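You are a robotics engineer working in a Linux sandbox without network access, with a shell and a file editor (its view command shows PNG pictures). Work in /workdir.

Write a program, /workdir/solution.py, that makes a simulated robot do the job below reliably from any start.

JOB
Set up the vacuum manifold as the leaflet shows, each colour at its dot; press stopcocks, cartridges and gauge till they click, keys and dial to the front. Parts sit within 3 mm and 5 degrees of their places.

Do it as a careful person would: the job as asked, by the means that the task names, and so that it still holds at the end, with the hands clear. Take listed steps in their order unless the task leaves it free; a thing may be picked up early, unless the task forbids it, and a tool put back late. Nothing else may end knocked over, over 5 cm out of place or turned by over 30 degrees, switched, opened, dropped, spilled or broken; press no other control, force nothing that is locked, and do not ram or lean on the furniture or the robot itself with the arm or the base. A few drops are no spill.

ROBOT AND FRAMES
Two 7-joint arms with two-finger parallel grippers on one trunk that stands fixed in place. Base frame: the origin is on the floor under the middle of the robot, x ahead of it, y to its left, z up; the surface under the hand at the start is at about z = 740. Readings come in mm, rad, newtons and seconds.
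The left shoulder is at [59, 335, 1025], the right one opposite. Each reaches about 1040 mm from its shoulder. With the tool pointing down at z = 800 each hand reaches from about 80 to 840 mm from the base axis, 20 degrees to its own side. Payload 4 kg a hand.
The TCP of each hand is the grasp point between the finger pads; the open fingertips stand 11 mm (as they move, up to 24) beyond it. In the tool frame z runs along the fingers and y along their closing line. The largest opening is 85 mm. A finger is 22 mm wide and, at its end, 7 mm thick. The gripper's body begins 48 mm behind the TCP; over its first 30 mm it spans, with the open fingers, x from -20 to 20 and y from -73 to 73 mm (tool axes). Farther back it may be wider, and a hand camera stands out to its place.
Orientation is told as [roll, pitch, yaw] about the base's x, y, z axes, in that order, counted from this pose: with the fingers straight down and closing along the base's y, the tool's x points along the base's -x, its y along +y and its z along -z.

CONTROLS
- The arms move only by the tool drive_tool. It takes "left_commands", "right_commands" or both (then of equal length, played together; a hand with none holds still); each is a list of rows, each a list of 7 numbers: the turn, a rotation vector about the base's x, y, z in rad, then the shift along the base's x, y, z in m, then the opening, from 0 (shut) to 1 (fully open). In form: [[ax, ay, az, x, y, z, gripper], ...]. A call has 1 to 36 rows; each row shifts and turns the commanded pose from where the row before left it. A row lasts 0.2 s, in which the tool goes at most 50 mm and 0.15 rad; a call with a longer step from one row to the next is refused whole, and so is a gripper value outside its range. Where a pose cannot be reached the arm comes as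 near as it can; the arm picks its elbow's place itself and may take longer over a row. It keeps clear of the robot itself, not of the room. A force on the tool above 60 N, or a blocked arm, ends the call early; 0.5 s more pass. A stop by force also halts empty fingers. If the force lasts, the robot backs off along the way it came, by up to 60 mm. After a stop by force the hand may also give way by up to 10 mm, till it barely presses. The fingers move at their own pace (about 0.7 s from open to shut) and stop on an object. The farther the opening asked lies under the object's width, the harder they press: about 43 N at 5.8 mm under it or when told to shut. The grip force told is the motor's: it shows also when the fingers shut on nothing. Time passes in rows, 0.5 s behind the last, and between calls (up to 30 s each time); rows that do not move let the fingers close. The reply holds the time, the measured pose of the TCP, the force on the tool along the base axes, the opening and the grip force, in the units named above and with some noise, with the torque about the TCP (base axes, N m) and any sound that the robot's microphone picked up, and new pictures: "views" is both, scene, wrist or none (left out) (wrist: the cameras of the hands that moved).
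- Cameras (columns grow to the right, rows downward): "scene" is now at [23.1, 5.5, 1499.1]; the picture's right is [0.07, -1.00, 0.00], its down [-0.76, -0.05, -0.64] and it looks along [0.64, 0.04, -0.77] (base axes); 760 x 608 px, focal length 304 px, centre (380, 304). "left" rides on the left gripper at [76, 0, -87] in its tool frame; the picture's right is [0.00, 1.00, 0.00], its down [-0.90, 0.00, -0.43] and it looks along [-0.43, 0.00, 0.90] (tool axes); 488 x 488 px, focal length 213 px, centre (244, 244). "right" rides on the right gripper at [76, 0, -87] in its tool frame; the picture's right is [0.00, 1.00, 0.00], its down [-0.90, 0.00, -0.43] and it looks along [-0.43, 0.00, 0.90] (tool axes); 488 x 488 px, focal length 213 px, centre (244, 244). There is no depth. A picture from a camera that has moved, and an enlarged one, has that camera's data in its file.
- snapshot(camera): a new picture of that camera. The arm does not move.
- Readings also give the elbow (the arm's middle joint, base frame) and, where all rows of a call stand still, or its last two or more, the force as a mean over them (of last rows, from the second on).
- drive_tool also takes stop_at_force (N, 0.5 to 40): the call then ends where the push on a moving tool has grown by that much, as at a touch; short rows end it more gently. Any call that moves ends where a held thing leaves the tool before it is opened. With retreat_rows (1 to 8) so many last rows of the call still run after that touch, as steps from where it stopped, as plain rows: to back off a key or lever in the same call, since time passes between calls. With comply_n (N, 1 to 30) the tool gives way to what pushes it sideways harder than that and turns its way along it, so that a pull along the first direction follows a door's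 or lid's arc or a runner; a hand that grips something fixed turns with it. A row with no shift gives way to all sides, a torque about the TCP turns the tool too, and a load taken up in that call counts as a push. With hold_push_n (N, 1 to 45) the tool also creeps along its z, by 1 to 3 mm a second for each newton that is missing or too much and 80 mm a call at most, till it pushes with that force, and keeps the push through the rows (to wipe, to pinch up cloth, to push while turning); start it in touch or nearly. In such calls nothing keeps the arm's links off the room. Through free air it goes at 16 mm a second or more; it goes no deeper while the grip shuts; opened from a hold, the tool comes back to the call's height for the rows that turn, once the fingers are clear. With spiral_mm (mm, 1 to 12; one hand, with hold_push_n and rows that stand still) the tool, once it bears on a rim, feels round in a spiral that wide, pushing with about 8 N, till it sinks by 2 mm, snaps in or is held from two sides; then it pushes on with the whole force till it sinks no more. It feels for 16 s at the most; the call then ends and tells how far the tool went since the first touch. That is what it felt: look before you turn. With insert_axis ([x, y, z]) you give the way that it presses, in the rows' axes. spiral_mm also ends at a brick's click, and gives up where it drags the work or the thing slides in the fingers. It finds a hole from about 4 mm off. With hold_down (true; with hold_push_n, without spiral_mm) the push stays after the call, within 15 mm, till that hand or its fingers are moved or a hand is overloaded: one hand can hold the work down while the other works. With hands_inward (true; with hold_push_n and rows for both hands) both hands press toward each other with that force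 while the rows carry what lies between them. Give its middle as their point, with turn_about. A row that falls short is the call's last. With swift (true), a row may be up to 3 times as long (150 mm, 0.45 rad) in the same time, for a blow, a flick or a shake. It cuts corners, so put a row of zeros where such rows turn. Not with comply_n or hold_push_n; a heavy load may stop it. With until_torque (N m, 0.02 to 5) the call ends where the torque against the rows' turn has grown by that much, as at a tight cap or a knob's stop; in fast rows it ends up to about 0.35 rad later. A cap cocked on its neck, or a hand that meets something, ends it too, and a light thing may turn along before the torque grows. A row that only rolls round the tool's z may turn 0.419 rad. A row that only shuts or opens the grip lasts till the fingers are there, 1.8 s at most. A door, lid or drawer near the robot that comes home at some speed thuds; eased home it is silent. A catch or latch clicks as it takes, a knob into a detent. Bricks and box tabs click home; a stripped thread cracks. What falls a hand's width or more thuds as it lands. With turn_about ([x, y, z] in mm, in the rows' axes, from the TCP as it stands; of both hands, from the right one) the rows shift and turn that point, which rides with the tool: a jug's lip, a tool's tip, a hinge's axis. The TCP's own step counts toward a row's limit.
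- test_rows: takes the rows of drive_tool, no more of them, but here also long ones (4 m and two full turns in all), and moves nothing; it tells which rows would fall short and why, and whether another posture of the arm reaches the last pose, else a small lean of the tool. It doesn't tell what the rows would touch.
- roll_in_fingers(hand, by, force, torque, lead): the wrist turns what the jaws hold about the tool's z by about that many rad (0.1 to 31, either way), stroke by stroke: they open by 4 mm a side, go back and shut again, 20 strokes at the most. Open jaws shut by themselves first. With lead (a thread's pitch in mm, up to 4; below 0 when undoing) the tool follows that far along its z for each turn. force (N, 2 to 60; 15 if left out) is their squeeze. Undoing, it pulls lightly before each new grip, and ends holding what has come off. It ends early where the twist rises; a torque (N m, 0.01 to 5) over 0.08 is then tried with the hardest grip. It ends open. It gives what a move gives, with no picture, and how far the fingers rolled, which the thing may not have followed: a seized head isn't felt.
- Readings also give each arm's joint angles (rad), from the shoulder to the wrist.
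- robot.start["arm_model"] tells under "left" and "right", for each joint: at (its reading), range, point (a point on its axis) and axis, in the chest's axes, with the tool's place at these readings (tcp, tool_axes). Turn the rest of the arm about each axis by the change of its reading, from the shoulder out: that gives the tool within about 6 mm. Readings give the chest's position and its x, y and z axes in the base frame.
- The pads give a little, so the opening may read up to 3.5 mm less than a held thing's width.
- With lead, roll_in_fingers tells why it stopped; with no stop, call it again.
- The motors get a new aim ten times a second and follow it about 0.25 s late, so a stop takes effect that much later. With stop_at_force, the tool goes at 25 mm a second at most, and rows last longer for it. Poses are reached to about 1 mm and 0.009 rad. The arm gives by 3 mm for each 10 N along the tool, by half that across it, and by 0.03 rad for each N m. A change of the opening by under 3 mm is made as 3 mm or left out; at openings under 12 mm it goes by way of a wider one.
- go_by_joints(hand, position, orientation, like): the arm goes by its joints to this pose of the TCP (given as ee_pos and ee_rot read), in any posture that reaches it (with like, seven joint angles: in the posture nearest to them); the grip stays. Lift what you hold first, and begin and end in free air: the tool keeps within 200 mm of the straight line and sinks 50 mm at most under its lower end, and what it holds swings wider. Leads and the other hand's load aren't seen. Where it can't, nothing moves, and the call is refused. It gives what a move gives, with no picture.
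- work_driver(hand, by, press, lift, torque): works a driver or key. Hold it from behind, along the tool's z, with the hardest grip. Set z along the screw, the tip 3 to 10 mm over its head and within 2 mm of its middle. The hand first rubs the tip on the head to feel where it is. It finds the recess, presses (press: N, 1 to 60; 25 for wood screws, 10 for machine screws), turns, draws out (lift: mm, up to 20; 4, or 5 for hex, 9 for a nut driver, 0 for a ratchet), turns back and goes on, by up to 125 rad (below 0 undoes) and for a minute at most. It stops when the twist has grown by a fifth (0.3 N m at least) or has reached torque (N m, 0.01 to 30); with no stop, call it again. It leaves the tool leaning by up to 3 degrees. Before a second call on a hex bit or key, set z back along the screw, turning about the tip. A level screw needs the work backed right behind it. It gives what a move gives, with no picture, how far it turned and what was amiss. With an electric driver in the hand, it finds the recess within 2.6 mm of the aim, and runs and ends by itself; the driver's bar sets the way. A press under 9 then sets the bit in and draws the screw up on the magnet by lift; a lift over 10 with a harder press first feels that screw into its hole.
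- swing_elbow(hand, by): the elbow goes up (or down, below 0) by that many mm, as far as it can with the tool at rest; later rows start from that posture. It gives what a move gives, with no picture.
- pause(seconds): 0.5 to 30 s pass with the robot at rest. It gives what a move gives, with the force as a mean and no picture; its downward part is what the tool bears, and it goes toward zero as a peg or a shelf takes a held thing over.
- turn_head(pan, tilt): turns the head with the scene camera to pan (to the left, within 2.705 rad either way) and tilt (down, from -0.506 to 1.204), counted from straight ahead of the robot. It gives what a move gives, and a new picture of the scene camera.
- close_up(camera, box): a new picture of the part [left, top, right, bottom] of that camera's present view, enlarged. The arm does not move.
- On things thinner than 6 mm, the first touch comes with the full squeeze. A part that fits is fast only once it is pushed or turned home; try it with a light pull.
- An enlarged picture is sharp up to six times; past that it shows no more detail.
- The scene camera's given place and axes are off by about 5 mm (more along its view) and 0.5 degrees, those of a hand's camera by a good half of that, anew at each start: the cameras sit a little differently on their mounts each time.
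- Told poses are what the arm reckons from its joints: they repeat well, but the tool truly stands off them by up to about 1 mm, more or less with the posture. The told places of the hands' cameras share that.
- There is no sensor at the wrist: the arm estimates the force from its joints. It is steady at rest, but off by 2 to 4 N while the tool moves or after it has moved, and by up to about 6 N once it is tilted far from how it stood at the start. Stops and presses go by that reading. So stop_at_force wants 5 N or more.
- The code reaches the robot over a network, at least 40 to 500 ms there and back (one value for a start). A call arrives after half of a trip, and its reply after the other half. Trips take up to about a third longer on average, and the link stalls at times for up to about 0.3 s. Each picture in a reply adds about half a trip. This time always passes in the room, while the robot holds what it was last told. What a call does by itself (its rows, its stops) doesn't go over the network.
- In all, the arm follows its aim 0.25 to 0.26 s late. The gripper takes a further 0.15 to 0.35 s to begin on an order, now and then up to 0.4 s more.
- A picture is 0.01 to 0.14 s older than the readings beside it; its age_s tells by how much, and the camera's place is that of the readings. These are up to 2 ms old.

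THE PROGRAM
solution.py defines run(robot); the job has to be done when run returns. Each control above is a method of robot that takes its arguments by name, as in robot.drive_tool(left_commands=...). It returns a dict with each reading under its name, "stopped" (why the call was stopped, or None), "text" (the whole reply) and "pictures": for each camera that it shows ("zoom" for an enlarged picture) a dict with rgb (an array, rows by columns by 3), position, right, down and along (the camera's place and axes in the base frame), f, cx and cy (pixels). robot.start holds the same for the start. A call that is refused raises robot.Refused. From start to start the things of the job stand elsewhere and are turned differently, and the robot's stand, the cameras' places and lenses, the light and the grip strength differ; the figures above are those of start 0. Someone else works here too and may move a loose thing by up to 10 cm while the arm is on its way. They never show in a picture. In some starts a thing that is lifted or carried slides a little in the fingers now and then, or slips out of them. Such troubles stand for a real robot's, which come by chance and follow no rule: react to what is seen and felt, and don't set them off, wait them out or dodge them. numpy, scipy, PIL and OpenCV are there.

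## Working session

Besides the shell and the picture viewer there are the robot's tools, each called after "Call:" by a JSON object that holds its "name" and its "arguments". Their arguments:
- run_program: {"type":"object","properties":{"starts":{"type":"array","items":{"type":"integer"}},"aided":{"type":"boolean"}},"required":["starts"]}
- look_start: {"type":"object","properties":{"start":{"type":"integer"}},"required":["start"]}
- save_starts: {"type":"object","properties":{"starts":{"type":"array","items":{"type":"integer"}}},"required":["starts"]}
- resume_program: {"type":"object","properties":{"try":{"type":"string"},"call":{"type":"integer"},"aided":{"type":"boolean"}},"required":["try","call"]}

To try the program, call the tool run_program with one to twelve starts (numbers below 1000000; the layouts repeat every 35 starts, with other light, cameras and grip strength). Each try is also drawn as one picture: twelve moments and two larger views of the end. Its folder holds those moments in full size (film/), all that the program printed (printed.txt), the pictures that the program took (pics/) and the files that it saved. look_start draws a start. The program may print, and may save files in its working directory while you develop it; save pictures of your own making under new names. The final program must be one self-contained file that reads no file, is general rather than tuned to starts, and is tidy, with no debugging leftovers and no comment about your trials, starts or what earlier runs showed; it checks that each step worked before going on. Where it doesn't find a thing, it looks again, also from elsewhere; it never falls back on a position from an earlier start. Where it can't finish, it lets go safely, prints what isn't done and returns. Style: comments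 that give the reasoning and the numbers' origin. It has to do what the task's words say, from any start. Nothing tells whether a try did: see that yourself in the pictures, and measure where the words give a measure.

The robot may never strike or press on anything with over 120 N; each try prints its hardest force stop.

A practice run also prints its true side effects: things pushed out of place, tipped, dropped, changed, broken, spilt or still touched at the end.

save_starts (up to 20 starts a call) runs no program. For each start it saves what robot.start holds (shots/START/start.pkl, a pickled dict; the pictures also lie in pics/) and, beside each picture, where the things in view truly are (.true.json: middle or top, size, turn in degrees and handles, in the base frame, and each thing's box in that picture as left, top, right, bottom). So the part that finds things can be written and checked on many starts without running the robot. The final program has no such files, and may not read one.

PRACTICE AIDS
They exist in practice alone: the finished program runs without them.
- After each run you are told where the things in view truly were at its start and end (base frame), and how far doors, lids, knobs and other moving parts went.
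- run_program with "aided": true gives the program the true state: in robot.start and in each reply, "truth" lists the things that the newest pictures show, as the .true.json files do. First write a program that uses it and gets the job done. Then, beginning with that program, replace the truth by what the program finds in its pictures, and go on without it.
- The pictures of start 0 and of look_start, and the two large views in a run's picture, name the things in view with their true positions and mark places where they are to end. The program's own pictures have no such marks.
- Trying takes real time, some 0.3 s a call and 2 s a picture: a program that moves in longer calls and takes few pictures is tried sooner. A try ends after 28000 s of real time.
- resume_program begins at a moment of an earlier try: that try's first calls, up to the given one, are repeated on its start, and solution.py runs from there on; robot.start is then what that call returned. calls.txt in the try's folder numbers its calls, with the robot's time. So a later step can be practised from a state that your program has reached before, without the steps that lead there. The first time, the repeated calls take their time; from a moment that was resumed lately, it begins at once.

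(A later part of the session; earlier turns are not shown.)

```bash
cd /workdir; awk '/== install gauge/{p=1} /== install .* cartridge/{p=0} p' runs/049_start123/log.txt | cut -c1-200
```

```text
== install gauge cpu119
== pick gauge cpu119
== plan gauge cpu119
   plan right cost 1.5 width (16, 24) spot (0, 0, 32) lean 30 direct
411 t771 l drive 18 [-268.7  382.6   85.5] at [380.0, 560.1, 1000.2] F [1.6, 0.2, -1.9] w 18.4 0.1 q [-0.442, 0.25, 0.234, 1.728, -0.063, 1.171, 0.086]
412 t773 r drive 5 [ 36.4  21.5 -22.5] at [457.2, -308.6, 976.8] F [-0.1, 1.4, -1.1] w 24.0 0.0
413 t774 r drive 3 [ 37.5  19.6 -22.5] at [495.1, -288.7, 954.6] F [-0.2, 1.0, 2.4] w 24.0 0.1
414 t776 r drive 3 [ 38.6  17.4 -22.5] at [533.3, -271.3, 931.2] F [-0.1, 0.6, 0.7] w 24.0 0.0
415 t777 r drive 3 [ 39.6  14.9 -22.5] at [573.0, -256.5, 909.1] F [-0.3, 1.6, 0.1] w 24.0 0.1
416 t778 r drive 3 [ 40.5  12.1 -22.5] at [613.7, -244.1, 886.8] F [0.4, 2.5, 0.6] w 24.0 0.1
417 t780 r drive 3 [13.7  3.4 -7.5] at [626.6, -241.3, 879.3] F [-1.4, 2.6, -1.0] w 24.0 0.0
418 snapshot {'camera': 'right'}
   fit gauge q0.88 d [ 1.5 -0.5 -0.1] [0.  0.  0.7] at [ 628.4 -241.6  746.9] -85.9 
== plan gauge cpu119
   plan right cost 1.5 width (16, 24) spot (0, 0, 32) lean 30 direct
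419 t782 r drive 5 [  2.2  -6.4 -28.5] at [629.2, -247.7, 850.9] F [-0.3, 1.6, -1.0] w 24.0 0.1
420 close_up {'camera': 'right', 'box': [162, 124, 324, 286]}
   fit gauge q0.87 d [-0.2 -0.2 -0. ] [ 0.   0.  -0.5] at [ 628.2 -241.7  747. ] -86.4 
421 t783 r drive 1 [-0.6 -0.2 -0.1] at [629.1, -247.5, 850.9] F [-0.3, 1.5, -0.9] w 24.0 0.0
422 t786 r drive 10 [  0.    0.  -45.3] at [628.6, -247.7, 805.4] F [-0.5, 3.2, 1.1] w 24.0 0.1
423 t787 r drive 1 [0. 0. 0.] at [628.6, -247.7, 805.6] F [-0.4, 3.2, 1.3] w 16.0 40.0
424 close_up {'camera': 'right', 'box': [162, 198, 324, 360]}
   fit gauge q0.79 d [ 0.2 -0.4  0.5] [ 0. -0.  0.] at [ 628.5 -242.1  747.5] -86.0 
425 t789 r drive 3 [ 0.   0.  13.5] at [628.6, -247.5, 819.4] F [-0.6, 1.4, -0.1] w 16.0 39.9
== plan gauge cpu120
   plan right cost 1.0 width (16, 24) spot (0, 0, 32) lean 30 direct
== approach right cpu120
426 t795 r drive 24 [ 31.8 342.8 101.3] at [659.8, 95.2, 920.2] F [0.7, 1.8, 0.9] w 16.0 40.2 q [0.494, 0.993, 0.216, 0.796, -0.71, 1.23, -1.751]
427 close_up {'camera': 'right', 'box': [141, 147, 346, 352]}
   fit plate q0.64 d [-0.9 -0.3 -0.7] [ 0.   0.  -0.2] at [653.2 190.5 818.3] -89.6 | err [-0.8 -0.5 -0.7] yaw 0.4 tilt 0/0
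   search plate 21 0.35 [653.2 193.8 819. ]
   fit plate q0.64 d [ 0.1 -3.3 -0.8] [ 0.   0.  -0.2] at [653.2 190.5 818.2] -89.6 | err [-0.8 -0.5 -0.7] yaw 0.4 tilt 0/0
== feel right cpu121
   rim [659.2  95.  905.7]
428 t797 r drive 1 [-0.6 -0.2  0. ] at [659.9, 95.1, 920.3] F [0.8, 1.8, 0.9] w 16.0 39.7
429 t798 r drive 1 [-0.7 -0.1 -0.1] at [659.2, 95.2, 920.7] F [0.3, 2.3, 0.5] w 16.0 40.7
430 t800 r drive 14 [  0.   0. -27.] at [659.2, 94.4, 916.3] F [-0.3, 1.9, 0.2] w 16.0 40.1 q [0.506, 0.991, 0.248, 0.817, -0.74, 1.222, -1.74] stopped in row 7 (right hand): the force on the tool cha
   rim [653.7  95.  916.3]
431 t801 r drive 2 [0. 0. 4.] at [659.1, 94.7, 920.5] F [-0.6, 1.8, -0.5] w 16.0 40.4
432 close_up {'camera': 'right', 'box': [153, 147, 334, 328]}
   fit plate q0.67 d [ 0.   1.1 -0.4] [0. 0. 0.] at [653.3 191.6 818.6] -89.6 | err [-0.7  0.6 -0.4] yaw 0.4 tilt 0/0
   search plate 21 0.33 [653.2 192.5 819. ]
   fit plate q0.67 d [ 0.  -0.9 -0.4] [0. 0. 0.] at [653.3 191.6 818.6] -89.6 | err [-0.7  0.6 -0.3] yaw 0.4 tilt 0/0
   fit gauge q0.14 d [ 0.3 -0.1  1. ] [0.1 0.  0. ] at [659.7 100.1 852.2] -90.0 
   fit gauge q0.33 d [ 0.1 -6.8 -1.4] [-0.1 -0.  -0. ] at [659.5  93.4 849.8] -90.0 
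   fit gauge q0.35 d [ 0.2 -9.3 -1.4] [-3.7 -0.  -0. ] at [659.5  90.9 849.8] -90.0 
== enter right cpu122
   rim [653.7  96.  916.3]
433 t804 r drive 1 [-5.4  1.4 -1.2] at [654.8, 94.8, 919.1] F [0.9, -0.9, 0.5] w 16.0 39.9
434 t805 r drive 1 [-1.1  1.3  0.2] at [654.4, 94.9, 919.3] F [1.4, -1.3, 0.5] w 16.0 39.3
435 t806 r drive 1 [-0.7  1.2  0. ] at [654.4, 94.5, 919.3] F [0.8, -3.8, 1.1] w 16.0 40.7
436 t808 r drive 13 [  0.    0.  -23.5] at [653.1, 96.0, 915.9] F [0.1, 0.6, 1.5] w 16.0 39.4 q [0.51, 0.977, 0.241, 0.848, -0.74, 1.208, -1.723] stopped in row 7 (right hand): the force on the tool c
== wiggle cpu122
437 t812 r drive 18 [  0.   0. -12.] at [654.8, 96.6, 915.9] F [-0.6, 0.3, 14.0] w 16.0 39.5 q [0.506, 0.976, 0.234, 0.859, -0.744, 1.19, -1.71]
438 t813 r drive 2 [ 0.  0. 12.] at [653.2, 96.0, 915.7] F [0.0, 1.5, 1.0] w 16.0 39.5
439 t828 r drive 1 [0. 0. 0.] at [661.2, 87.1, 902.5] F [0.7, 0.8, -0.1] w 16.0 40.4 the right tool went since the first touch: [8.0, -8.9, -12.9] stopped in row 1 (right hand): it sank and bears agai
440 t830 r drive 5 [ 0.   0.  -6.7] at [661.0, 86.9, 902.5] F [0.3, 0.7, 0.2] w 16.0 40.0 stopped in row 5 (right hand): the force on the tool changed by as much as was asked; the commanded pose now l
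== wiggle cpu122
441 t835 r drive 18 [-0.  0.  4.] at [661.6, 87.2, 906.6] F [0.7, 2.2, 1.7] w 16.0 40.0 q [0.496, 0.997, 0.232, 0.827, -0.716, 1.208, -1.726]
442 t836 r drive 1 [0.  0.  0.1] at [661.8, 87.0, 906.5] F [0.9, 2.2, 1.8] w 16.0 39.6
443 t837 r drive 3 [ 0.   0.  10.5] at [661.9, 86.7, 917.5] F [0.6, 2.9, -0.4] w 16.0 39.3
>>> the gauge does not go in
== plan gauge cpu122
   plan right cost 1.0 width (16, 24) spot (0, 0, 32) lean 30 direct
== approach right cpu122
444 t839 r drive 5 [-2.7  9.4 13.8] at [659.3, 96.6, 931.2] F [1.0, 2.0, 1.0] w 16.0 39.8
445 close_up {'camera': 'right', 'box': [147, 135, 340, 328]}
   fit plate q0.76 d [ 0.6 -0.8 -0.7] [0.  0.  0.2] at [653.8 190.8 818.3] -89.4 | err [-1.2 -0.2 -0.7] yaw -0.4 tilt 0/0
   search plate 21 0.36 [654.3 192.6 819. ]
   fit plate q0.76 d [-0.4 -1.8 -0.6] [ 0.   0.  -2.8] at [653.8 190.8 818.4] -89.4 | err [-1.2 -0.2 -0.6] yaw -0.4 tilt 0/0
== feel right cpu123
   rim [660.1  95.3 916.3]
446 t841 r drive 1 [ 0.8 -1.3  0. ] at [659.8, 94.8, 931.0] F [0.4, 3.8, 0.5] w 16.0 39.5
447 t842 r drive 1 [0.3 0.5 0.2] at [659.4, 95.8, 931.1] F [0.8, 2.6, 0.6] w 16.0 40.0
448 t845 r drive 13 [  0.    0.  -26.8] at [659.7, 96.0, 909.3] F [0.9, 1.9, 4.7] w 16.0 40.0 q [0.501, 1.002, 0.225, 0.808, -0.716, 1.213, -1.744]
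449 t846 r drive 1 [0. 0. 5.] at [659.5, 95.8, 909.4] F [2.0, 2.9, -0.5] w 16.0 39.6
   rim [654.6  95.2 916.3]
450 t848 r drive 3 [ 0.   0.  10.9] at [659.7, 96.1, 920.9] F [2.3, 2.2, -0.5] w 16.0 40.0
451 close_up {'camera': 'right', 'box': [153, 146, 335, 328]}
   fit plate q0.66 d [ 0.2  0.2 -0.6] [ 0.  0. -0.] at [654.  191.  818.4] -89.4 | err [-1.  -0.  -0.6] yaw -0.4 tilt 0/0
   search plate 21 0.33 [655.8 189.8 819. ]
   fit plate q0.71 d [-1.8  1.1 -0.7] [ 0.   0.  -1.5] at [654.  190.9 818.3] -89.4 | err [-1.  -0.1 -0.6] yaw -0.4 tilt 0/0
   fit gauge q0.11 d [ 0.3 -0.2  0.9] [0. 0. 0.] at [660.4 101.  852.4] -89.6 
   fit gauge q0.31 d [-0.1 -7.4 -1. ] [0.1 0.  0. ] at [660.   93.7 850.6] -89.6 
   fit gauge q0.41 d [-0.1 -3.2 -0.7] [5.8 0.  0. ] at [659.9  97.9 850.8] -89.6 
== approach right cpu124
452 t851 r drive 5 [-10.4  -0.8  10.5] at [649.6, 95.3, 931.2] F [0.3, 2.4, 0.7] w 16.0 39.7
453 close_up {'camera': 'right', 'box': [148, 136, 340, 328]}
   fit plate q0.67 d [ 0.1  0.1 -0.6] [0. 0. 0.] at [654.1 191.  818.4] -89.4 | err [-0.9 -0.  -0.6] yaw -0.4 tilt 0/0
   search plate 21 0.35 [650.  191.9 819. ]
   fit plate q0.69 d [ 4.1 -0.9 -0.6] [0.  0.  1.5] at [654.1 191.  818.4] -89.4 | err [-0.9 -0.  -0.6] yaw -0.4 tilt 0/0
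== feel right cpu125
   rim [649.4  95.3 916.3]
454 t855 r drive 13 [  0.    0.  -26.9] at [649.5, 95.5, 909.4] F [-0.9, 2.2, 5.2] w 16.0 40.1 q [0.504, 0.97, 0.211, 0.88, -0.721, 1.175, -1.719]
455 t856 r drive 1 [0.  0.  5.1] at [649.5, 95.6, 909.4] F [0.3, 2.4, -0.1] w 16.0 39.9
   rim [654.9  95.4 909.4]
456 t857 r drive 2 [0. 0. 4.] at [649.5, 95.3, 914.3] F [-0.3, 2.4, -0.7] w 16.0 39.8
457 close_up {'camera': 'right', 'box': [149, 154, 338, 343]}
   fit plate q0.65 d [-0.2 -0.3 -1.1] [0. 0. 0.] at [653.9 190.7 817.9] -89.3 | err [-1.1 -0.3 -1.1] yaw -0.3 tilt 0/0
   search plate 21 0.31 [652.1 190.  819. ]
   fit plate q0.65 d [ 1.8  0.7 -1.1] [0.  0.  1.5] at [653.9 190.7 817.9] -89.3 | err [-1.1 -0.3 -1.1] yaw -0.3 tilt 0/0
   fit gauge q0.09 d [ 0.2 -0.3  1. ] [0.1 0.  0. ] at [649.9 100.4 852.9] -89.6 
   fit gauge q0.20 d [ 0.  -8.5 -0.9] [0. 0. 0.] at [649.7  92.2 851. ] -89.6 
   fit gauge q0.17 d [ -0.1 -11.   -0.5] [-1.6 -0.  -0. ] at [649.7  89.8 851.4] -89.6 
== enter right cpu127
   rim [654.7  95.1 909.4]
458 t860 r drive 1 [ 5.2 -0.1 -1.9] at [655.0, 94.6, 911.6] F [0.1, 2.9, -0.4] w 16.0 40.0
459 t862 r drive 13 [  0.    0.  -22.7] at [654.7, 95.1, 909.7] F [0.9, 2.2, 1.1] w 16.0 39.5 q [0.496, 0.99, 0.209, 0.84, -0.714, 1.201, -1.726] stopped in row 7 (right hand): the force on the tool c
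== wiggle cpu127
460 t866 r drive 18 [  0.   0. -12.] at [655.6, 97.1, 908.5] F [-0.2, 2.3, 12.6] w 16.0 40.4 q [0.496, 0.99, 0.206, 0.843, -0.717, 1.189, -1.719]
461 t868 r drive 2 [ 0.   0.  10.8] at [655.1, 95.5, 908.7] F [1.2, 2.5, 2.2] w 16.0 40.2
462 t875 r drive 1 [0. 0. 0.] at [658.0, 91.7, 901.5] F [1.5, 2.7, -0.3] w 16.0 40.2 the right tool went since the first touch: [2.8, -3.6, -7.1] stopped in row 1 (right hand): it sank and bears again
463 t877 r drive 8 [  0.    0.  -12.6] at [657.9, 91.6, 901.5] F [1.1, 2.5, -0.5] w 16.0 40.0 stopped in row 6 (right hand): the force on the tool changed by as much as was asked; the commanded pose n
== press cpu127
464 t878 r drive 2 [ 0.2 -0.1 -3. ] at [658.4, 91.8, 901.4] F [-0.4, 1.9, 3.6] w 16.0 40.0
465 t879 r drive 2 [-0.4 -0.3 -3. ] at [658.3, 91.8, 901.4] F [-0.3, 1.4, 6.1] w 16.0 40.1
466 t880 r drive 2 [-0.3 -0.3 -3. ] at [658.0, 91.6, 901.5] F [-0.5, 2.3, 9.5] w 16.0 39.8
467 t881 r drive 2 [-0.2 -0.1 -3. ] at [658.0, 91.8, 901.4] F [-1.2, 2.0, 13.1] w 16.0 39.4
468 t883 r drive 2 [-0.3 -0.3 -3. ] at [657.9, 92.9, 900.7] F [-0.8, 2.9, 14.4] w 16.0 39.4
469 t884 r drive 2 [-0.1 -0.8 -3. ] at [657.8, 94.3, 900.1] F [-0.6, 4.0, 16.4] w 16.0 39.9
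470 t885 r drive 1 [-0.  -1.5  0. ] at [657.8, 94.4, 900.0] F [-0.5, 5.0, 16.7] w 16.0 39.7
471 t886 r drive 1 [-0.  -1.4  0. ] at [657.7, 94.0, 900.1] F [0.1, 7.0, 15.7] w 16.0 39.9
472 t886 r drive 1 [ 0.1 -0.8  0. ] at [657.7, 93.9, 900.1] F [0.2, 7.3, 15.9] w 16.0 40.2
473 t887 r drive 1 [ 0.1 -0.7  0. ] at [657.7, 92.7, 900.0] F [0.1, 7.1, 15.8] w 16.0 39.6
474 t888 r drive 2 [ 0.1 -0.  -3. ] at [657.6, 92.8, 900.0] F [-0.7, 6.5, 19.0] w 16.0 39.3
475 t890 r drive 2 [ 0.1 -0.2 -3. ] at [657.5, 93.2, 899.5] F [-1.1, 7.2, 21.1] w 16.0 39.3
476 t891 r drive 2 [ 0.1 -0.3 -3. ] at [657.6, 94.4, 898.7] F [-1.9, 8.4, 23.9] w 16.0 40.2
477 t892 r drive 1 [-0.1 -0.9  0. ] at [657.6, 94.5, 898.6] F [-1.7, 8.6, 23.8] w 16.0 39.9
478 t893 r drive 1 [-0.1 -0.9  0. ] at [657.3, 94.2, 898.6] F [-0.3, 10.3, 22.9] w 16.0 39.7
479 t894 r drive 1 [ 0.3 -0.4  0. ] at [657.3, 94.2, 898.6] F [-0.6, 10.3, 22.9] w 16.0 39.9
480 t894 r drive 1 [ 0.3 -0.4  0. ] at [657.4, 94.0, 898.6] F [-1.1, 11.1, 22.9] w 16.0 39.7
481 t896 r drive 1 [ 0.1 -0.2  0. ] at [657.4, 94.0, 898.6] F [-1.0, 10.9, 22.9] w 16.0 40.1
482 t896 r drive 1 [ 0.1 -0.2  0. ] at [657.4, 94.0, 898.6] F [-0.9, 11.1, 22.9] w 16.0 39.6
483 t897 r drive 1 [ 0.2 -0.2  0. ] at [657.4, 93.9, 898.6] F [-1.0, 10.9, 22.9] w 16.0 39.9
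484 t898 r drive 1 [ 0.1 -0.2  0. ] at [657.5, 93.9, 898.6] F [-1.0, 11.1, 22.8] w 16.0 39.8
485 t899 r drive 1 [ 0.1 -0.1  0. ] at [657.5, 93.8, 898.8] F [-1.2, 11.0, 22.7] w 16.0 40.0
486 t900 r drive 1 [ 0.  -0.1  0. ] at [657.4, 93.6, 898.8] F [-1.0, 12.1, 22.3] w 16.0 40.4
487 t901 r drive 1 [0.1 0.2 0. ] at [657.5, 93.6, 898.8] F [-0.8, 11.9, 22.6] w 16.0 39.5
488 t902 r drive 1 [0.1 0.1 0. ] at [657.5, 93.7, 898.8] F [-1.1, 11.1, 22.7] w 16.0 40.0
489 t903 r drive 4 [-1.  12.2 24.3] at [657.4, 93.7, 898.4] F [1.1, 1.3, 1.3] w 16.0 39.8
490 t905 r drive 1 [0. 0. 0.] at [657.4, 93.7, 898.3] F [1.1, 1.5, 1.1] w 24.0 0.0
491 t906 r drive 4 [ 0.  0. 47.] at [658.0, 93.3, 946.1] F [-1.2, 1.4, -0.5] w 24.0 0.1
== check gauge cpu127
492 t909 r drive 10 [-17.3  -8.8   3.3] at [640.1, 85.1, 950.3] F [0.5, 2.6, 1.7] w 24.0 0.0
493 t912 r drive 8 [-14.7 -10.7   0. ] at [626.1, 73.8, 949.2] F [0.4, 2.5, -0.7] w 24.0 0.1
494 t914 r drive 8 [-12.2 -12.    0. ] at [614.0, 61.9, 949.6] F [2.3, 1.6, 0.2] w 24.0 0.0
495 t916 r drive 7 [ -8.8 -11.1   0. ] at [604.7, 51.4, 949.8] F [1.0, 2.0, 0.6] w 24.0 0.2
496 t917 r drive 2 [ -0.   -0.  -18.2] at [604.9, 50.9, 931.9] F [1.2, 3.0, -0.4] w 24.0 0.0
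497 close_up {'camera': 'right', 'box': [211, 109, 373, 271]}
   fit plate q0.60 d [-0.8  0.4 -0.1] [ 0.  0. -0.] at [653.1 191.  818.9] -89.4 | err [-1.9  1.  -0. ] yaw -0.4 tilt 0/0
   search plate 21 0.24 [649.9 187.7 819. ]
   fit plate q0.75 d [ 2.8  3.6 -0. ] [0.  0.  0.3] at [652.7 191.3 819. ] -89.0 | err [-2.3  1.3  0. ] yaw -0.0 tilt 0/0
   fit gauge q0.09 d [-0.1 -0.1 -0.9] [ 1.5 -0.2 -2.6] at [654.1 101.3 837.6] -91.7 
   fit gauge q0.40 d [-0.6 -0.4 -2.7] [5.2 0.9 0.4] at [653.7 100.9 835.8] -88.6 
   fit gauge q0.48 d [  0.   -0.4 -10. ] [2.6 2.9 0.2] at [654.3 101.  828.5] -89.0 
   fit gauge q0.18 d [-0.1 -0.  -1. ] [-0.1 -0.9 -0.4] at [654.2 101.3 837.5] -89.5 
   fit gauge q0.08 d [-0.2  0.4 -0.4] [ 0.8 -0.9  0.4] at [654.1 101.7 838.1] -88.6 
   fit gauge q0.10 d [-0.1  0.1 -1.6] [-0.5 -2.7 -6.9] at [654.2 101.4 836.9] -96.0 
   fit gauge q0.14 d [-0.  -0.1  0.3] [ 2.  -1.8  8.3] at [654.2 101.2 838.8] -81.0 
   fit gauge q0.19 d [-0.5 -0.  -1.4] [ 4.1 -0.6  4.6] at [653.8 101.3 839.3] -84.4 
   fit gauge q0.29 d [-0.1 -0.2  1.6] [ 3.2 -0.4  1.6] at [654.1 101.1 842.3] -87.4 
   fit gauge q0.31 d [-0.1  0.2 -2.5] [ 0.1 -1.5  0.9] at [654.1 101.6 838.2] -87.9 
   fit gauge q0.18 d [-0.2 -0.  -2.5] [-0.3 -0.8 -0.6] at [654.1 101.3 838.2] -89.7 
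   fit gauge q0.11 d [ 0.  -0.2 -0.9] [0.5 0.3 3.4] at [654.3 101.1 839.8] -85.6 
   fit gauge q0.10 d [-0.2 -0.6 -1.9] [-1.8  1.5  2.5] at [654.  100.7 838.8] -86.3 
   fit gauge q0.12 d [0.1 0.1 0.3] [ 1.1 -2.3  1.5] at [654.4 101.5 841. ] -87.8 
498 t922 r drive 10 [ 0.9 14.1 10.8] at [605.9, 65.6, 942.0] F [1.6, 2.5, 0.5] w 24.0 0.0
499 t924 r drive 9 [ 0.1 15.7 12.2] at [606.3, 81.5, 955.5] F [1.3, 1.9, 1.6] w 24.0 0.0
500 t927 r drive 10 [-1.2 17.2 13.5] at [605.0, 97.9, 968.9] F [0.8, 1.6, 1.1] w 24.0 0.2
501 t928 r drive 4 [-0.4  3.4  2.7] at [604.3, 101.5, 971.4] F [0.2, 0.1, 1.1] w 24.0 0.1
502 close_up {'camera': 'right', 'box': [176, 104, 338, 266]}
   fit plate q0.58 d [ 0.8 -1.1 -0.2] [ 0.   0.  -0.3] at [653.5 190.3 818.8] -89.3 | err [-1.5  0.3 -0.2] yaw -0.3 tilt 0/0
   search plate 21 0.15 [650.7 190.3 819. ]
   fit plate q0.56 d [ 2.8 -0.6  0.2] [ 0.   0.  -0.9] at [653.5 189.8 819.2] -90.0 | err [-1.5 -0.2  0.2] yaw -1.0 tilt 0/0
   fit gauge q0.19 d [-0.1 -0.1  0.1] [ 1.8 -1.8  6.1] at [654.5 100.2 838.6] -83.3 
   fit gauge q0.13 d [ 0.3 -0.2  2. ] [ 1.8 -0.3 -0. ] at [654.9 100.  840.5] -89.4 
   fit gauge q0.14 d [-0.1  0.   2.5] [-1.  -0.1  3.8] at [654.5 100.3 841. ] -85.4 
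   fit gauge q0.15 d [-0.  -0.   0.8] [ 0.   0.2 -4.7] at [654.6 100.2 839.3] -94.2 
   fit gauge q0.15 d [-0.4 -0.1 -0.9] [ 0.8 -1.7 -6.3] at [654.2 100.2 837.6] -95.7 
   fit gauge q0.10 d [-0.2  0.2  0.3] [ 0.7  0.1 -5.2] at [654.4 100.4 838.8] -94.5 
   fit gauge q0.20 d [ 0.5  0.1 -0.1] [-1.9  0.1 -4.6] at [655.1 100.4 838.4] -94.0 
   fit gauge q0.14 d [-0.2 -0.1 -1.9] [ 1.6 -1.2  3.9] at [654.4 100.2 838.8] -85.4 
   fit gauge q0.16 d [ 0.3 -0.2 -0.3] [ 1.6 -0.1  0.3] at [654.9 100.  840.4] -89.1 
   fit gauge q0.17 d [-0.1  0.1  0.6] [-1.  -0.2  6.9] at [654.5 100.3 841.3] -82.3 
   fit gauge q0.13 d [0.2 0.1 0.1] [ 0.8 -0.6 -5.2] at [654.8 100.4 840.8] -94.6 
   fit gauge q0.10 d [-0.  -0.1 -0.3] [-1.  -0.2 -3.9] at [654.5 100.1 840.4] -93.3 
   fit gauge q0.11 d [-0.3 -0.3 -0.8] [-0.9  0.  -1.2] at [654.3  99.9 839.9] -90.4 
   fit gauge q0.21 d [ 0.5 -0.2 -1.7] [-2.  -0.1 -3.9] at [655.1 100.  839. ] -93.4 
   check inf
>>> the gauge does not sit right
== survey cpu130
503 t933 r drive 10 [ -33.1 -232.5   12.7] at [570.7, -131.4, 984.6] F [1.2, 2.0, 0.1] w 24.0 0.1
504 t935 r drive 6 [ -80.1 -134.7    9.5] at [490.3, -265.9, 993.7] F [1.0, 1.6, 0.6] w 24.0 0.2
505 t937 r drive 6 [-71.  -64.2   6.3] at [419.6, -329.7, 1000.2] F [1.3, 3.9, 0.6] w 24.0 0.1
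506 close_up {'camera': 'scene', 'box': [95, 170, 285, 322]}
507 close_up {'camera': 'scene', 'box': [285, 170, 475, 322]}
508 close_up {'camera': 'scene', 'box': [475, 170, 665, 322]}
509 close_up {'camera': 'scene', 'box': [95, 322, 285, 474]}
510 close_up {'camera': 'scene', 'box': [285, 322, 475, 474]}
511 close_up {'camera': 'scene', 'box': [475, 322, 665, 474]}
== find_fallen gauge cpu131
   search gauge 35284 0.52 [632.2  61.8 857.6]
512 t948 r drive 6 [ 65.9  59.  -19.4] at [486.5, -269.9, 980.2] F [1.3, 2.5, 1.1] w 24.0 0.0
513 t950 r drive 5 [ 67.   98.2 -24.3] at [553.2, -171.8, 956.0] F [0.4, 1.6, 0.9] w 24.0 0.0
514 t952 r drive 6 [ 49.  148.2 -29.2] at [601.6, -24.3, 926.7] F [1.4, 3.2, 2.1] w 24.0 0.1
515 t955 r drive 4 [ 7.1 55.2 -9.7] at [609.0, 31.5, 916.4] F [2.1, 1.1, 1.1] w 24.0 0.0
516 close_up {'camera': 'right', 'box': [202, 99, 374, 271]}
   search gauge 349 0.34 [659.6  78.9 827.5]
   fit gauge q0.10 d [ 1.7 -0.3  1.8] [-1.3 -0.6  4.4] at [661.3  78.6 829.3] -37.9 
   fit gauge q0.11 d [ 0.2 -0.2 -0.3] [-1.5  0.6  4.5] at [661.6  78.5 829. ] -33.4 
   fit gauge q0.13 d [ 0.2 -0.3 -0.4] [-0.8  0.4  0.5] at [661.7  78.2 828.6] -32.9 
   search gauge 349 0.51 [645.4  64.4 840.1]
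   fit gauge q0.24 d [ 10.6   1.2 -11.1] [ 10.8 -10.1  10.6] at [656.1  65.6 829. ] 60.4 
   fit gauge q0.34 d [1.  0.4 0.4] [ 0.7 -1.2  2. ] at [657.1  66.  829.4] 61.7 
   fit gauge q0.33 d [0.1 0.3 0.3] [ 0.9 -0.4  0.8] at [657.2  66.3 829.7] 62.5 
   search gauge 349 0.46 [631.   65.4 857.6]
   fit gauge q0.08 d [-2.   1.8  7.4] [-1.3 17.4 -4. ] at [629.1  67.2 865. ] -177.8 
   fit gauge q0.15 d [-0.3  0.9  0.1] [ 2.6  2.7 -2.9] at [628.8  68.1 865.1] 172.0 
   fit gauge q0.15 d [-1.2  0.1  2.6] [ 4.1  3.4 -0.2] at [627.6  68.2 867.7] 163.9 
   search gauge 349 0.41 [628.7  63.9 879.8]
   fit gauge q0.08 d [ 2.3 -2.3  2.6] [-0.6  1.2  8.4] at [631.   61.6 882.3] -140.2 
   fit gauge q0.15 d [ 0.4 -0.7  0.5] [ 1.2 -0.6  2.7] at [631.4  60.9 882.8] -138.5 
   fit gauge q0.14 d [-0.7  0.3  1.6] [ 0.   0.8 -0.6] at [630.7  61.1 884.4] -140.0 
   search gauge 349 0.31 [670.6  69.9 819.2]
   fit gauge q0.25 d [ 2.9 -1.3  1. ] [-0.6  6.2  0.9] at [673.5  68.7 820.2] -104.9 
   fit gauge q0.19 d [-0.4 -0.6  0.2] [3.5 0.8 3.4] at [673.1  68.1 820.3] -101.5 
   fit gauge q0.20 d [-0.   0.  -0.7] [ 0.1 -1.3  3.2] at [673.1  68.1 819.6] -98.2 
517 t960 r drive 11 [ 0.3 15.2  0.4] at [608.6, 46.9, 916.8] F [1.0, 2.4, -0.3] w 24.0 0.0
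518 t963 r drive 10 [-0.1 17.   0.4] at [609.2, 63.5, 916.8] F [0.8, 2.4, 1.9] w 24.0 0.1
519 t966 r drive 12 [-0.6 17.2  0.4] at [608.4, 80.1, 916.6] F [2.6, 1.5, 1.9] w 24.0 0.0
520 t968 r swing 1 [0 0 0] at [608.6, 80.4, 917.0] F [2.7, 1.4, 1.3] w 24.0 0.0
521 close_up {'camera': 'right', 'box': [124, 120, 286, 282]}
   search gauge 349 0.32 [656.6  86.9 827.5]
   fit gauge q0.17 d [ 7.4 -2.9  2.3] [ -4.5 -12.6  -8.3] at [664.   84.  829.8] -166.4 
   fit gauge q0.23 d [ 0.4 -2.5  3.8] [-0.1 -2.9 -7.3] at [664.4  81.6 833.6] -173.6 
   fit gauge q0.21 d [-0.7  0.3  0.3] [0.5 0.6 1.7] at [663.7  81.9 833.9] -172.1 
   search gauge 349 0.40 [653.6  62.4 840.1]
   fit gauge q0.41 d [ 1.6  2.3 -3.9] [13.7 -3.9  3.3] at [655.2  64.8 836.2] 77.0 
   fit gauge q0.71 d [ 1.8  0.8 -1.1] [ 5.8 -0.1 12.3] at [657.   65.6 835.2] 89.9 
   fit gauge q0.67 d [ 0.1  0.1 -0.1] [0.4 0.1 0.7] at [657.1  65.7 835.1] 90.6 
   search gauge 349 0.31 [672.6 110.8 775.6]
   fit gauge q0.18 d [-5.4 -3.1 -7.1] [-11.8  -3.7   6.4] at [667.2 107.7 768.5] 110.7 
   fit gauge q0.22 d [-2.2 -1.1  1.8] [-1.1  0.9  1.6] at [665.  106.7 770.3] 107.0 
   fit gauge q0.19 d [-0.9 -0.5  1.8] [0.5 0.1 0.3] at [664.1 106.1 772.1] 107.6 
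   search gauge 349 0.36 [664.4 103.4 797.8]
   fit gauge q0.17 d [ 1.2 -0.5 -1.1] [-5.2  1.3  1.3] at [665.6 103.  796.6] -43.5 
   fit gauge q0.23 d [-0.2 -0.5  0.7] [-0.7  3.4  2.4] at [665.4 102.5 797.3] -36.1 
   fit gauge q0.18 d [-0.4 -0.5 -0.2] [-0.2  0.3  1.7] at [665.  102.1 797.1] -33.8 
   search gauge 349 0.18 [656.6 110.9 901.2]
== pick gauge cpu141
== plan gauge cpu141
   plan left cost 5.9 width (16, 24) spot (43.6, 0, -10) lean 38 relay [ 627. -241.  747.] tilt 0
522 t974 r drive 11 [ -52.5 -245.5   41.5] at [555.8, -165.3, 959.0] F [2.4, 1.2, -0.6] w 24.0 0.0
523 t975 r drive 6 [ -84.2 -120.7   27.6] at [471.1, -285.7, 986.0] F [-0.1, 1.4, 0.4] w 24.0 0.1
524 t977 r drive 5 [-51.9 -44.2  13.8] at [419.5, -330.0, 1000.2] F [1.6, 1.6, 0.6] w 24.0 0.0
525 t983 l drive 22 [ 229.5 -415.   -72.3] at [610.1, 145.0, 928.7] F [0.2, 1.1, -2.0] w 24.4 0.1 q [0.155, 0.752, -0.305, 1.161, 0.183, 1.246, 0.925]
526 t985 l drive 4 [ -2.9 -58.6  -7.2] at [606.7, 86.9, 921.2] F [-0.1, 1.2, -0.6] w 24.4 0.0
527 snapshot {'camera': 'left'}
   fit gauge q0.61 d [0.8 0.9 0. ] [-0.   0.   2.3] at [657.8  66.4 835.4] 92.9 
   search gauge 121 0.43 [657.   66.5 835.4]
   fit gauge q0.61 d [ 0.8 -0.1  0. ] [-0.   0.   2.3] at [657.8  66.4 835.4] 92.9 
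== plan gauge cpu142
   plan left cost 5.9 width (16, 24) spot (43.6, 0, -10) lean 38 relay [ 627. -241.  747.] tilt 0
528 t988 l drive 6 [50.1  4.9  6.6] at [657.2, 90.8, 928.3] F [-0.2, 0.7, -2.2] w 24.4 0.1
529 close_up {'camera': 'left', 'box': [160, 156, 322, 318]}
   fit gauge q0.72 d [-0.6 -0.5 -0. ] [ 0.  -0.  -2.1] at [657.2  65.9 835.4] 90.8 
   search gauge 29 0.29 [657.8  66.4 835.4]
   fit gauge q0.72 d [-0.6 -0.5 -0. ] [ 0.  -0.  -2.1] at [657.2  65.9 835.4] 90.7 
530 t990 l drive 1 [-0.1  0.5 -0.5] at [657.1, 91.9, 927.2] F [0.4, 0.1, -2.4] w 24.4 0.1
531 t991 l drive 1 [-0.  -0.6  0.6] at [657.1, 91.0, 927.8] F [0.6, -0.3, -1.4] w 24.4 0.1
532 t993 l drive 9 [  0.    0.  -40.3] at [657.2, 91.3, 887.6] F [-0.1, 1.6, -0.1] w 24.4 0.1
533 t994 l drive 1 [0. 0. 0.] at [657.1, 91.3, 887.8] F [-1.2, 2.0, -0.8] w 16.0 39.5
534 close_up {'camera': 'left', 'box': [159, 176, 321, 338]}
   fit gauge q0.73 d [-0.  -0.1 -0.1] [-0.  0. -0.] at [657.2  65.8 835.3] 90.7 
535 t996 l drive 3 [ 0.   0.  13.5] at [656.9, 91.2, 901.2] F [0.5, 1.7, -5.7] w 16.0 39.4
== plan gauge cpu142
   plan left cost 5.6 width (16, 24) spot (43.6, 0, -10) lean 38 relay [ 627. -241.  747.] tilt 0
== approach left cpu142
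536 t1002 l drive 23 [  -0.  -186.3  -73.1] at [657.4, -95.4, 827.5] F [2.8, 2.0, -1.4] w 16.0 39.8 q [0.457, 1.059, -0.087, 0.899, -0.279, 0.965, -0.618]
537 t1006 l drive 17 [ -25.3 -132.    -1. ] at [631.9, -227.4, 826.6] F [0.6, 2.0, -0.7] w 16.0 39.9 q [0.581, 1.145, 0.002, 0.843, -0.709, 0.855, -1.817]
538 close_up {'camera': 'left', 'box': [95, 79, 363, 347]}
   fit rack q0.71 d [ 0.2 -0.6 -0. ] [0.  0.  0.7] at [ 620.4 -130.1  740. ] -85.8 
   search rack 21 0.38 [ 617.2 -135.5  740. ]
   fit rack q0.71 d [ 3.1  5.4 -0. ] [ 0.   0.  -2.2] at [ 620.3 -130.1  740. ] -85.8 
== feel left cpu143
   rim [ 633.  -227.6  812.1]
539 t1008 l drive 1 [ 1.1 -0.2  0. ] at [633.0, -227.5, 827.4] F [-0.5, 3.0, -0.7] w 16.0 39.6
540 t1011 l drive 14 [  0.    0.  -27.2] at [633.7, -227.9, 813.5] F [1.2, 1.6, 2.2] w 16.0 39.3 q [0.583, 1.157, 0.0, 0.859, -0.716, 0.817, -1.808] stopped in row 12 (left hand): the force on the too
   rim [ 627.5 -227.9  813.5]
541 t1012 l drive 2 [0. 0. 4.] at [633.2, -227.6, 818.2] F [1.6, 1.0, -1.9] w 16.0 39.9
542 close_up {'camera': 'left', 'box': [102, 93, 354, 345]}
   fit rack q0.74 d [ 0.8 -0.4 -0. ] [ 0.   0.  -0.5] at [ 621.3 -130.5  740. ] -86.3 
   search rack 21 0.35 [ 620.4 -131.1  740. ]
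   fit rack q0.73 d [ 0.7  0.6 -0. ] [ 0.   0.  -1.9] at [ 621.2 -130.5  740. ] -86.2 
   fit gauge q0.83 d [ 0.  -1.1  0.7] [0.3 0.  0. ] at [ 634.3 -242.2  760.8] -85.9 
   fit gauge q0.84 d [ 0.  -1.5  0.6] [0.2 0.  0. ] at [ 634.3 -242.5  760.7] -85.9 
   fit gauge q0.83 d [ 0.  -1.1  0.6] [1.  0.1 0. ] at [ 634.3 -242.1  760.7] -85.9 
== enter left cpu143
   rim [ 627.5 -226.9  813.4]
543 t1013 l drive 1 [-5.7  0.6 -1.8] at [626.4, -226.8, 815.8] F [2.4, 1.7, -1.1] w 16.0 39.4
544 t1014 l drive 1 [ 1.1 -0.2  0.6] at [627.9, -227.8, 816.2] F [1.2, 1.7, -1.9] w 16.0 40.0
545 t1015 l drive 1 [-0.4  0.8  0.2] at [627.5, -226.6, 815.7] F [1.1, 1.2, -1.3] w 16.0 39.5
546 t1018 l drive 13 [  0.    0.  -22.8] at [628.7, -227.0, 804.9] F [1.7, 1.6, 1.1] w 16.0 40.0 q [0.574, 1.159, -0.023, 0.894, -0.73, 0.785, -1.766] stopped in row 12 (left hand): the force on the t
547 t1020 l drive 1 [0. 0. 0.] at [627.4, -226.1, 804.6] F [1.9, 1.2, -0.2] w 24.0 0.0
548 t1021 l drive 5 [ 0.   0.  48.6] at [627.7, -226.1, 853.4] F [2.3, 1.6, -3.9] w 24.0 0.1
== pick gauge cpu143
== plan gauge cpu143
   plan right cost 1.4 width (16, 24) spot (0, 0, 32) lean 30 direct
549 t1028 l drive 29 [-247.7  786.1  146.6] at [379.9, 558.9, 999.4] F [0.4, 1.0, -1.7] w 24.0 0.0 q [-0.489, 0.251, 0.164, 1.724, -0.037, 1.173, 0.049]
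550 t1030 r drive 5 [ 36.9  21.4 -22.6] at [456.6, -309.0, 978.1] F [0.1, 0.2, 0.4] w 24.0 0.0
551 t1031 r drive 3 [ 38.   19.5 -22.6] at [495.0, -288.8, 954.9] F [0.7, 1.8, 0.7] w 24.0 0.0
552 t1033 r drive 4 [ 52.3  22.4 -30.1] at [546.8, -266.7, 924.8] F [-0.8, 2.6, -0.4] w 24.0 0.0
553 t1034 r drive 4 [ 54.1  17.7 -30.1] at [600.6, -249.0, 894.5] F [1.2, 1.7, -0.3] w 24.0 0.1
554 t1036 r drive 4 [ 27.6   6.9 -15.1] at [629.0, -242.1, 880.6] F [0.7, 3.0, 1.2] w 24.0 0.2
555 snapshot {'camera': 'right'}
   fit gauge q0.88 d [-0.1  0.6 -0.1] [0.  0.  0.2] at [ 628.4 -241.5  746.9] -86.1 
== plan gauge cpu144
   plan right cost 1.4 width (16, 24) spot (0, 0, 32) lean 30 direct
556 t1038 r drive 5 [ -0.2  -5.5 -29.7] at [628.6, -247.5, 850.4] F [0.0, 0.9, 0.1] w 24.0 0.0
557 close_up {'camera': 'right', 'box': [162, 125, 324, 287]}
   fit gauge q0.85 d [ 0.1 -0.2  0.2] [ 0.   0.  -0.4] at [ 628.5 -241.7  747.2] -86.5 
558 t1041 r drive 9 [  0.    0.  -44.8] at [628.7, -247.1, 805.4] F [-0.2, 2.0, 1.5] w 24.0 0.1
559 t1042 r drive 1 [ 0.3 -0.7  0.3] at [628.8, -248.1, 805.7] F [-0.3, 2.0, 1.4] w 24.0 0.0
560 t1044 r drive 1 [0. 0. 0.] at [628.8, -247.9, 805.5] F [-0.3, 2.1, 1.5] w 16.0 39.2
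561 close_up {'camera': 'right', 'box': [162, 198, 324, 360]}
   fit gauge q0.77 d [ 0.4 -0.5  0.6] [0.  0.  0.1] at [ 628.7 -242.3  747.6] -86.2 
562 t1045 r drive 3 [ 0.   0.  13.5] at [629.1, -247.9, 819.6] F [0.2, 1.9, -1.0] w 16.0 40.1
== plan gauge cpu144
   plan right cost 0.9 width (16, 24) spot (0, 0, 32) lean 30 direct
== approach right cpu144
563 t1051 r drive 24 [ 30.7 342.6 101. ] at [659.0, 94.9, 920.3] F [-1.6, 2.3, -0.1] w 16.0 39.9 q [0.506, 0.99, 0.251, 0.806, -0.742, 1.236, -1.744]
564 close_up {'camera': 'right', 'box': [141, 147, 347, 353]}
   fit plate q0.89 d [ 0.4 -0.5 -0.8] [ 0.   0.  -0.1] at [654.  189.8 818.2] -89.4 | err [-1.  -0.2 -0.8] yaw -0.4 tilt 0/0
== feel right cpu144
   rim [660.   94.1 905.5]
565 t1053 r drive 1 [ 1.1 -0.7  0. ] at [660.6, 93.5, 920.2] F [-1.1, 2.4, -0.3] w 16.0 39.8
566 t1054 r drive 1 [-0.5  0.6  0.1] at [660.1, 94.9, 920.1] F [-1.0, 2.1, 0.0] w 16.0 40.0
567 t1057 r drive 13 [  0.    0.  -26.6] at [660.2, 94.6, 905.5] F [-1.2, 1.2, 2.3] w 16.0 40.0 q [0.501, 1.007, 0.241, 0.817, -0.745, 1.213, -1.717] stopped in row 12 (right hand): the force on the t
   rim [654.5  94.1 905.5]
568 t1058 r drive 2 [0. 0. 4.] at [660.2, 94.4, 909.4] F [-0.6, 1.5, -0.1] w 16.0 39.7
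569 close_up {'camera': 'right', 'box': [147, 159, 341, 353]}
   fit plate q0.87 d [ 0.2 -0.2 -0.6] [ 0.  0. -0.] at [654.1 189.6 818.4] -89.5 | err [-0.9 -0.4 -0.6] yaw -0.5 tilt 0/0
   fit gauge q0.68 d [0.1 0.2 0.4] [-0.3 -0.  -0. ] at [660.6 100.4 851.3] -89.7 
   fit gauge q0.69 d [0.1 0.2 0.4] [-0.3 -0.  -0. ] at [660.6 100.5 851.3] -89.7 
   fit gauge q0.76 d [ 0.2 -0.1  0.1] [-2.3 -0.  -0. ] at [660.6 100.2 851. ] -89.7 
== enter right cpu145
   rim [654.5  93.4 905.4]
570 t1060 r drive 1 [-5.6 -1.1 -0.9] at [653.8, 93.5, 908.3] F [0.2, 1.9, -0.5] w 16.0 39.8
571 t1061 r drive 1 [ 0.8 -0.2  0.2] at [655.0, 93.3, 908.4] F [-0.1, 2.3, -0.2] w 16.0 39.5
572 t1063 r drive 13 [  0.    0.  -23.4] at [655.0, 93.0, 903.1] F [1.1, 2.6, -0.7] w 16.0 39.8 q [0.503, 0.984, 0.232, 0.88, -0.752, 1.173, -1.696] stopped in row 8 (right hand): the force on the too
== wiggle cpu145
573 t1068 r drive 18 [  0.   0. -12.] at [654.8, 93.2, 896.5] F [-1.6, -0.2, 7.9] w 16.0 40.2 q [0.503, 0.991, 0.229, 0.883, -0.75, 1.164, -1.689] heard: snap
574 t1068 r drive 1 [0.  0.  5.4] at [654.7, 93.2, 896.5] F [1.0, 2.0, 1.9] w 16.0 40.0
575 t1070 r drive 1 [0. 0. 0.] at [655.6, 93.3, 896.3] F [0.2, 1.6, 1.1] w 24.0 0.1
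576 t1072 r drive 5 [ 0.   0.  48.9] at [655.4, 92.9, 946.2] F [-1.3, 1.5, 1.3] w 24.0 0.1
== check gauge cpu145
577 t1075 r drive 10 [-16.8  -8.9   3. ] at [638.4, 85.0, 949.5] F [0.0, 2.2, -0.4] w 24.0 0.1
578 t1077 r drive 8 [-14.1 -10.9   0. ] at [623.6, 73.5, 949.5] F [0.5, 1.4, 0.6] w 24.0 0.0
579 t1080 r drive 8 [-11.4 -12.3   0. ] at [612.5, 61.4, 949.1] F [-0.2, 1.5, 1.0] w 24.0 0.1
580 t1082 r drive 9 [ -8.  -11.3 -18.1] at [604.7, 49.5, 931.7] F [0.8, 2.5, 2.2] w 24.0 0.0
581 close_up {'camera': 'right', 'box': [211, 109, 373, 271]}
   fit plate q0.78 d [-1.   1.7 -0. ] [0.  0.  0.2] at [653.1 191.3 819. ] -89.3 | err [-1.9  1.3 -0. ] yaw -0.3 tilt 0/0
   search plate 21 0.26 [658.1 190.6 819. ]
   fit plate q0.78 d [-4.7  0.6 -0.1] [0.  0.  2.9] at [653.4 191.2 818.9] -89.5 | err [-1.6  1.2 -0.1] yaw -0.5 tilt 0/0
   fit gauge q0.47 d [ 0.  -0.  -0.4] [-0.1 -0.3 -0.1] at [654.1 101.1 838.1] -89.7 
   fit gauge q0.48 d [ 0.1 -0.  -0.3] [-0.1  5.5 -0.1] at [654.2 101.2 838.2] -89.7 
   fit gauge q0.49 d [ 0.1  0.3 -0.4] [-4.9  2.6 -0.2] at [654.2 101.5 838.1] -89.7 
   fit gauge q0.46 d [ 0.   0.4 -0.4] [-4.7 -1.1 -0.2] at [654.2 101.6 838.1] -89.8 
   fit gauge q0.48 d [-0.3  0.  -0.3] [-0.  -3.5 -0.2] at [653.8 101.2 838.2] -89.8 
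   fit gauge q0.45 d [-0.2 -0.4 -0.3] [ 4.6 -0.6 -0.3] at [653.9 100.8 838.2] -89.8 
   fit gauge q0.46 d [ 0.  -0.3 -0.4] [ 4.7  2.7 -0.1] at [654.2 100.8 838.1] -89.7 
   check 0.07
```

```bash
cd /workdir; cat dev/ov.py; python3 dev/ov.py 049_start123 420 432 497 502 516 521 529 534 542 557 569 581; grep -n "def gauge_shape" -A22 src/b_models.py
```

```text
import sys,glob
sys.path.insert(0,'/workdir/dev')
from mont import mont
import os
if os.path.exists("/tmp/m.png"): os.remove("/tmp/m.png")
d=glob.glob(f'/workdir/runs/{sys.argv[1]}*')[0]
fs=[(glob.glob(f'{d}/ov/{int(n):03d}.jpg')+glob.glob(f'{d}/pics/{int(n):03d}_*.png'))[0] for n in sys.argv[2:]]
mont(fs,'/tmp/m.png',min(4,len(fs)),488)
65:def gauge_shape(dial='white'):
66-    facing_front = pose((0, 0, 43.6), (np.pi / 2, 0, 0))
67-    case = rod(22, both(8), 'black') + disc(20, 8, dial)
68-    return union([rod(4.8, (0, 8.5), 'any'), rod(8.2, (8.5, 16.5), 'brass'),
69-                  rod(3.7, (16.5, 22), 'any'), case.moved(facing_front)])
70-
71-
72-def rack_shape(length):
73-    return union([box(both(length / 2), both(24.6), (0, RACK_TOP), 'grey')]
74-                 + [disc(3.8, RACK_TOP, 'hole', x) for x in SLOTS[length][:5]])
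75-
76-
77-def leaflet_shape():
78-    # An A3 board that leans back; only its white margin is of one colour.
79-    margin = [box(both(211), (0, 3), (0, 10), 'white')] + [
80-        box((202 * side, 211 * side), (0, 3), (10, 120), 'white') for side in (1, -1)]
81-    print_ = box(both(202), (0, 3), (10, 120), 'any') + box(both(211), (0, 3), (120, 298), 'any')
82-    return union(margin + [print_]).moved(spin(-LEAFLET_LEAN, X))
83-
84-
85-def finger_reach(width):
86-    """How far the fingertips stand beyond the TCP: they swing on 57.5 mm links."""
87-    return np.sqrt(57.5 ** 2 - (width / 2 - 5.5) ** 2) - 33
```

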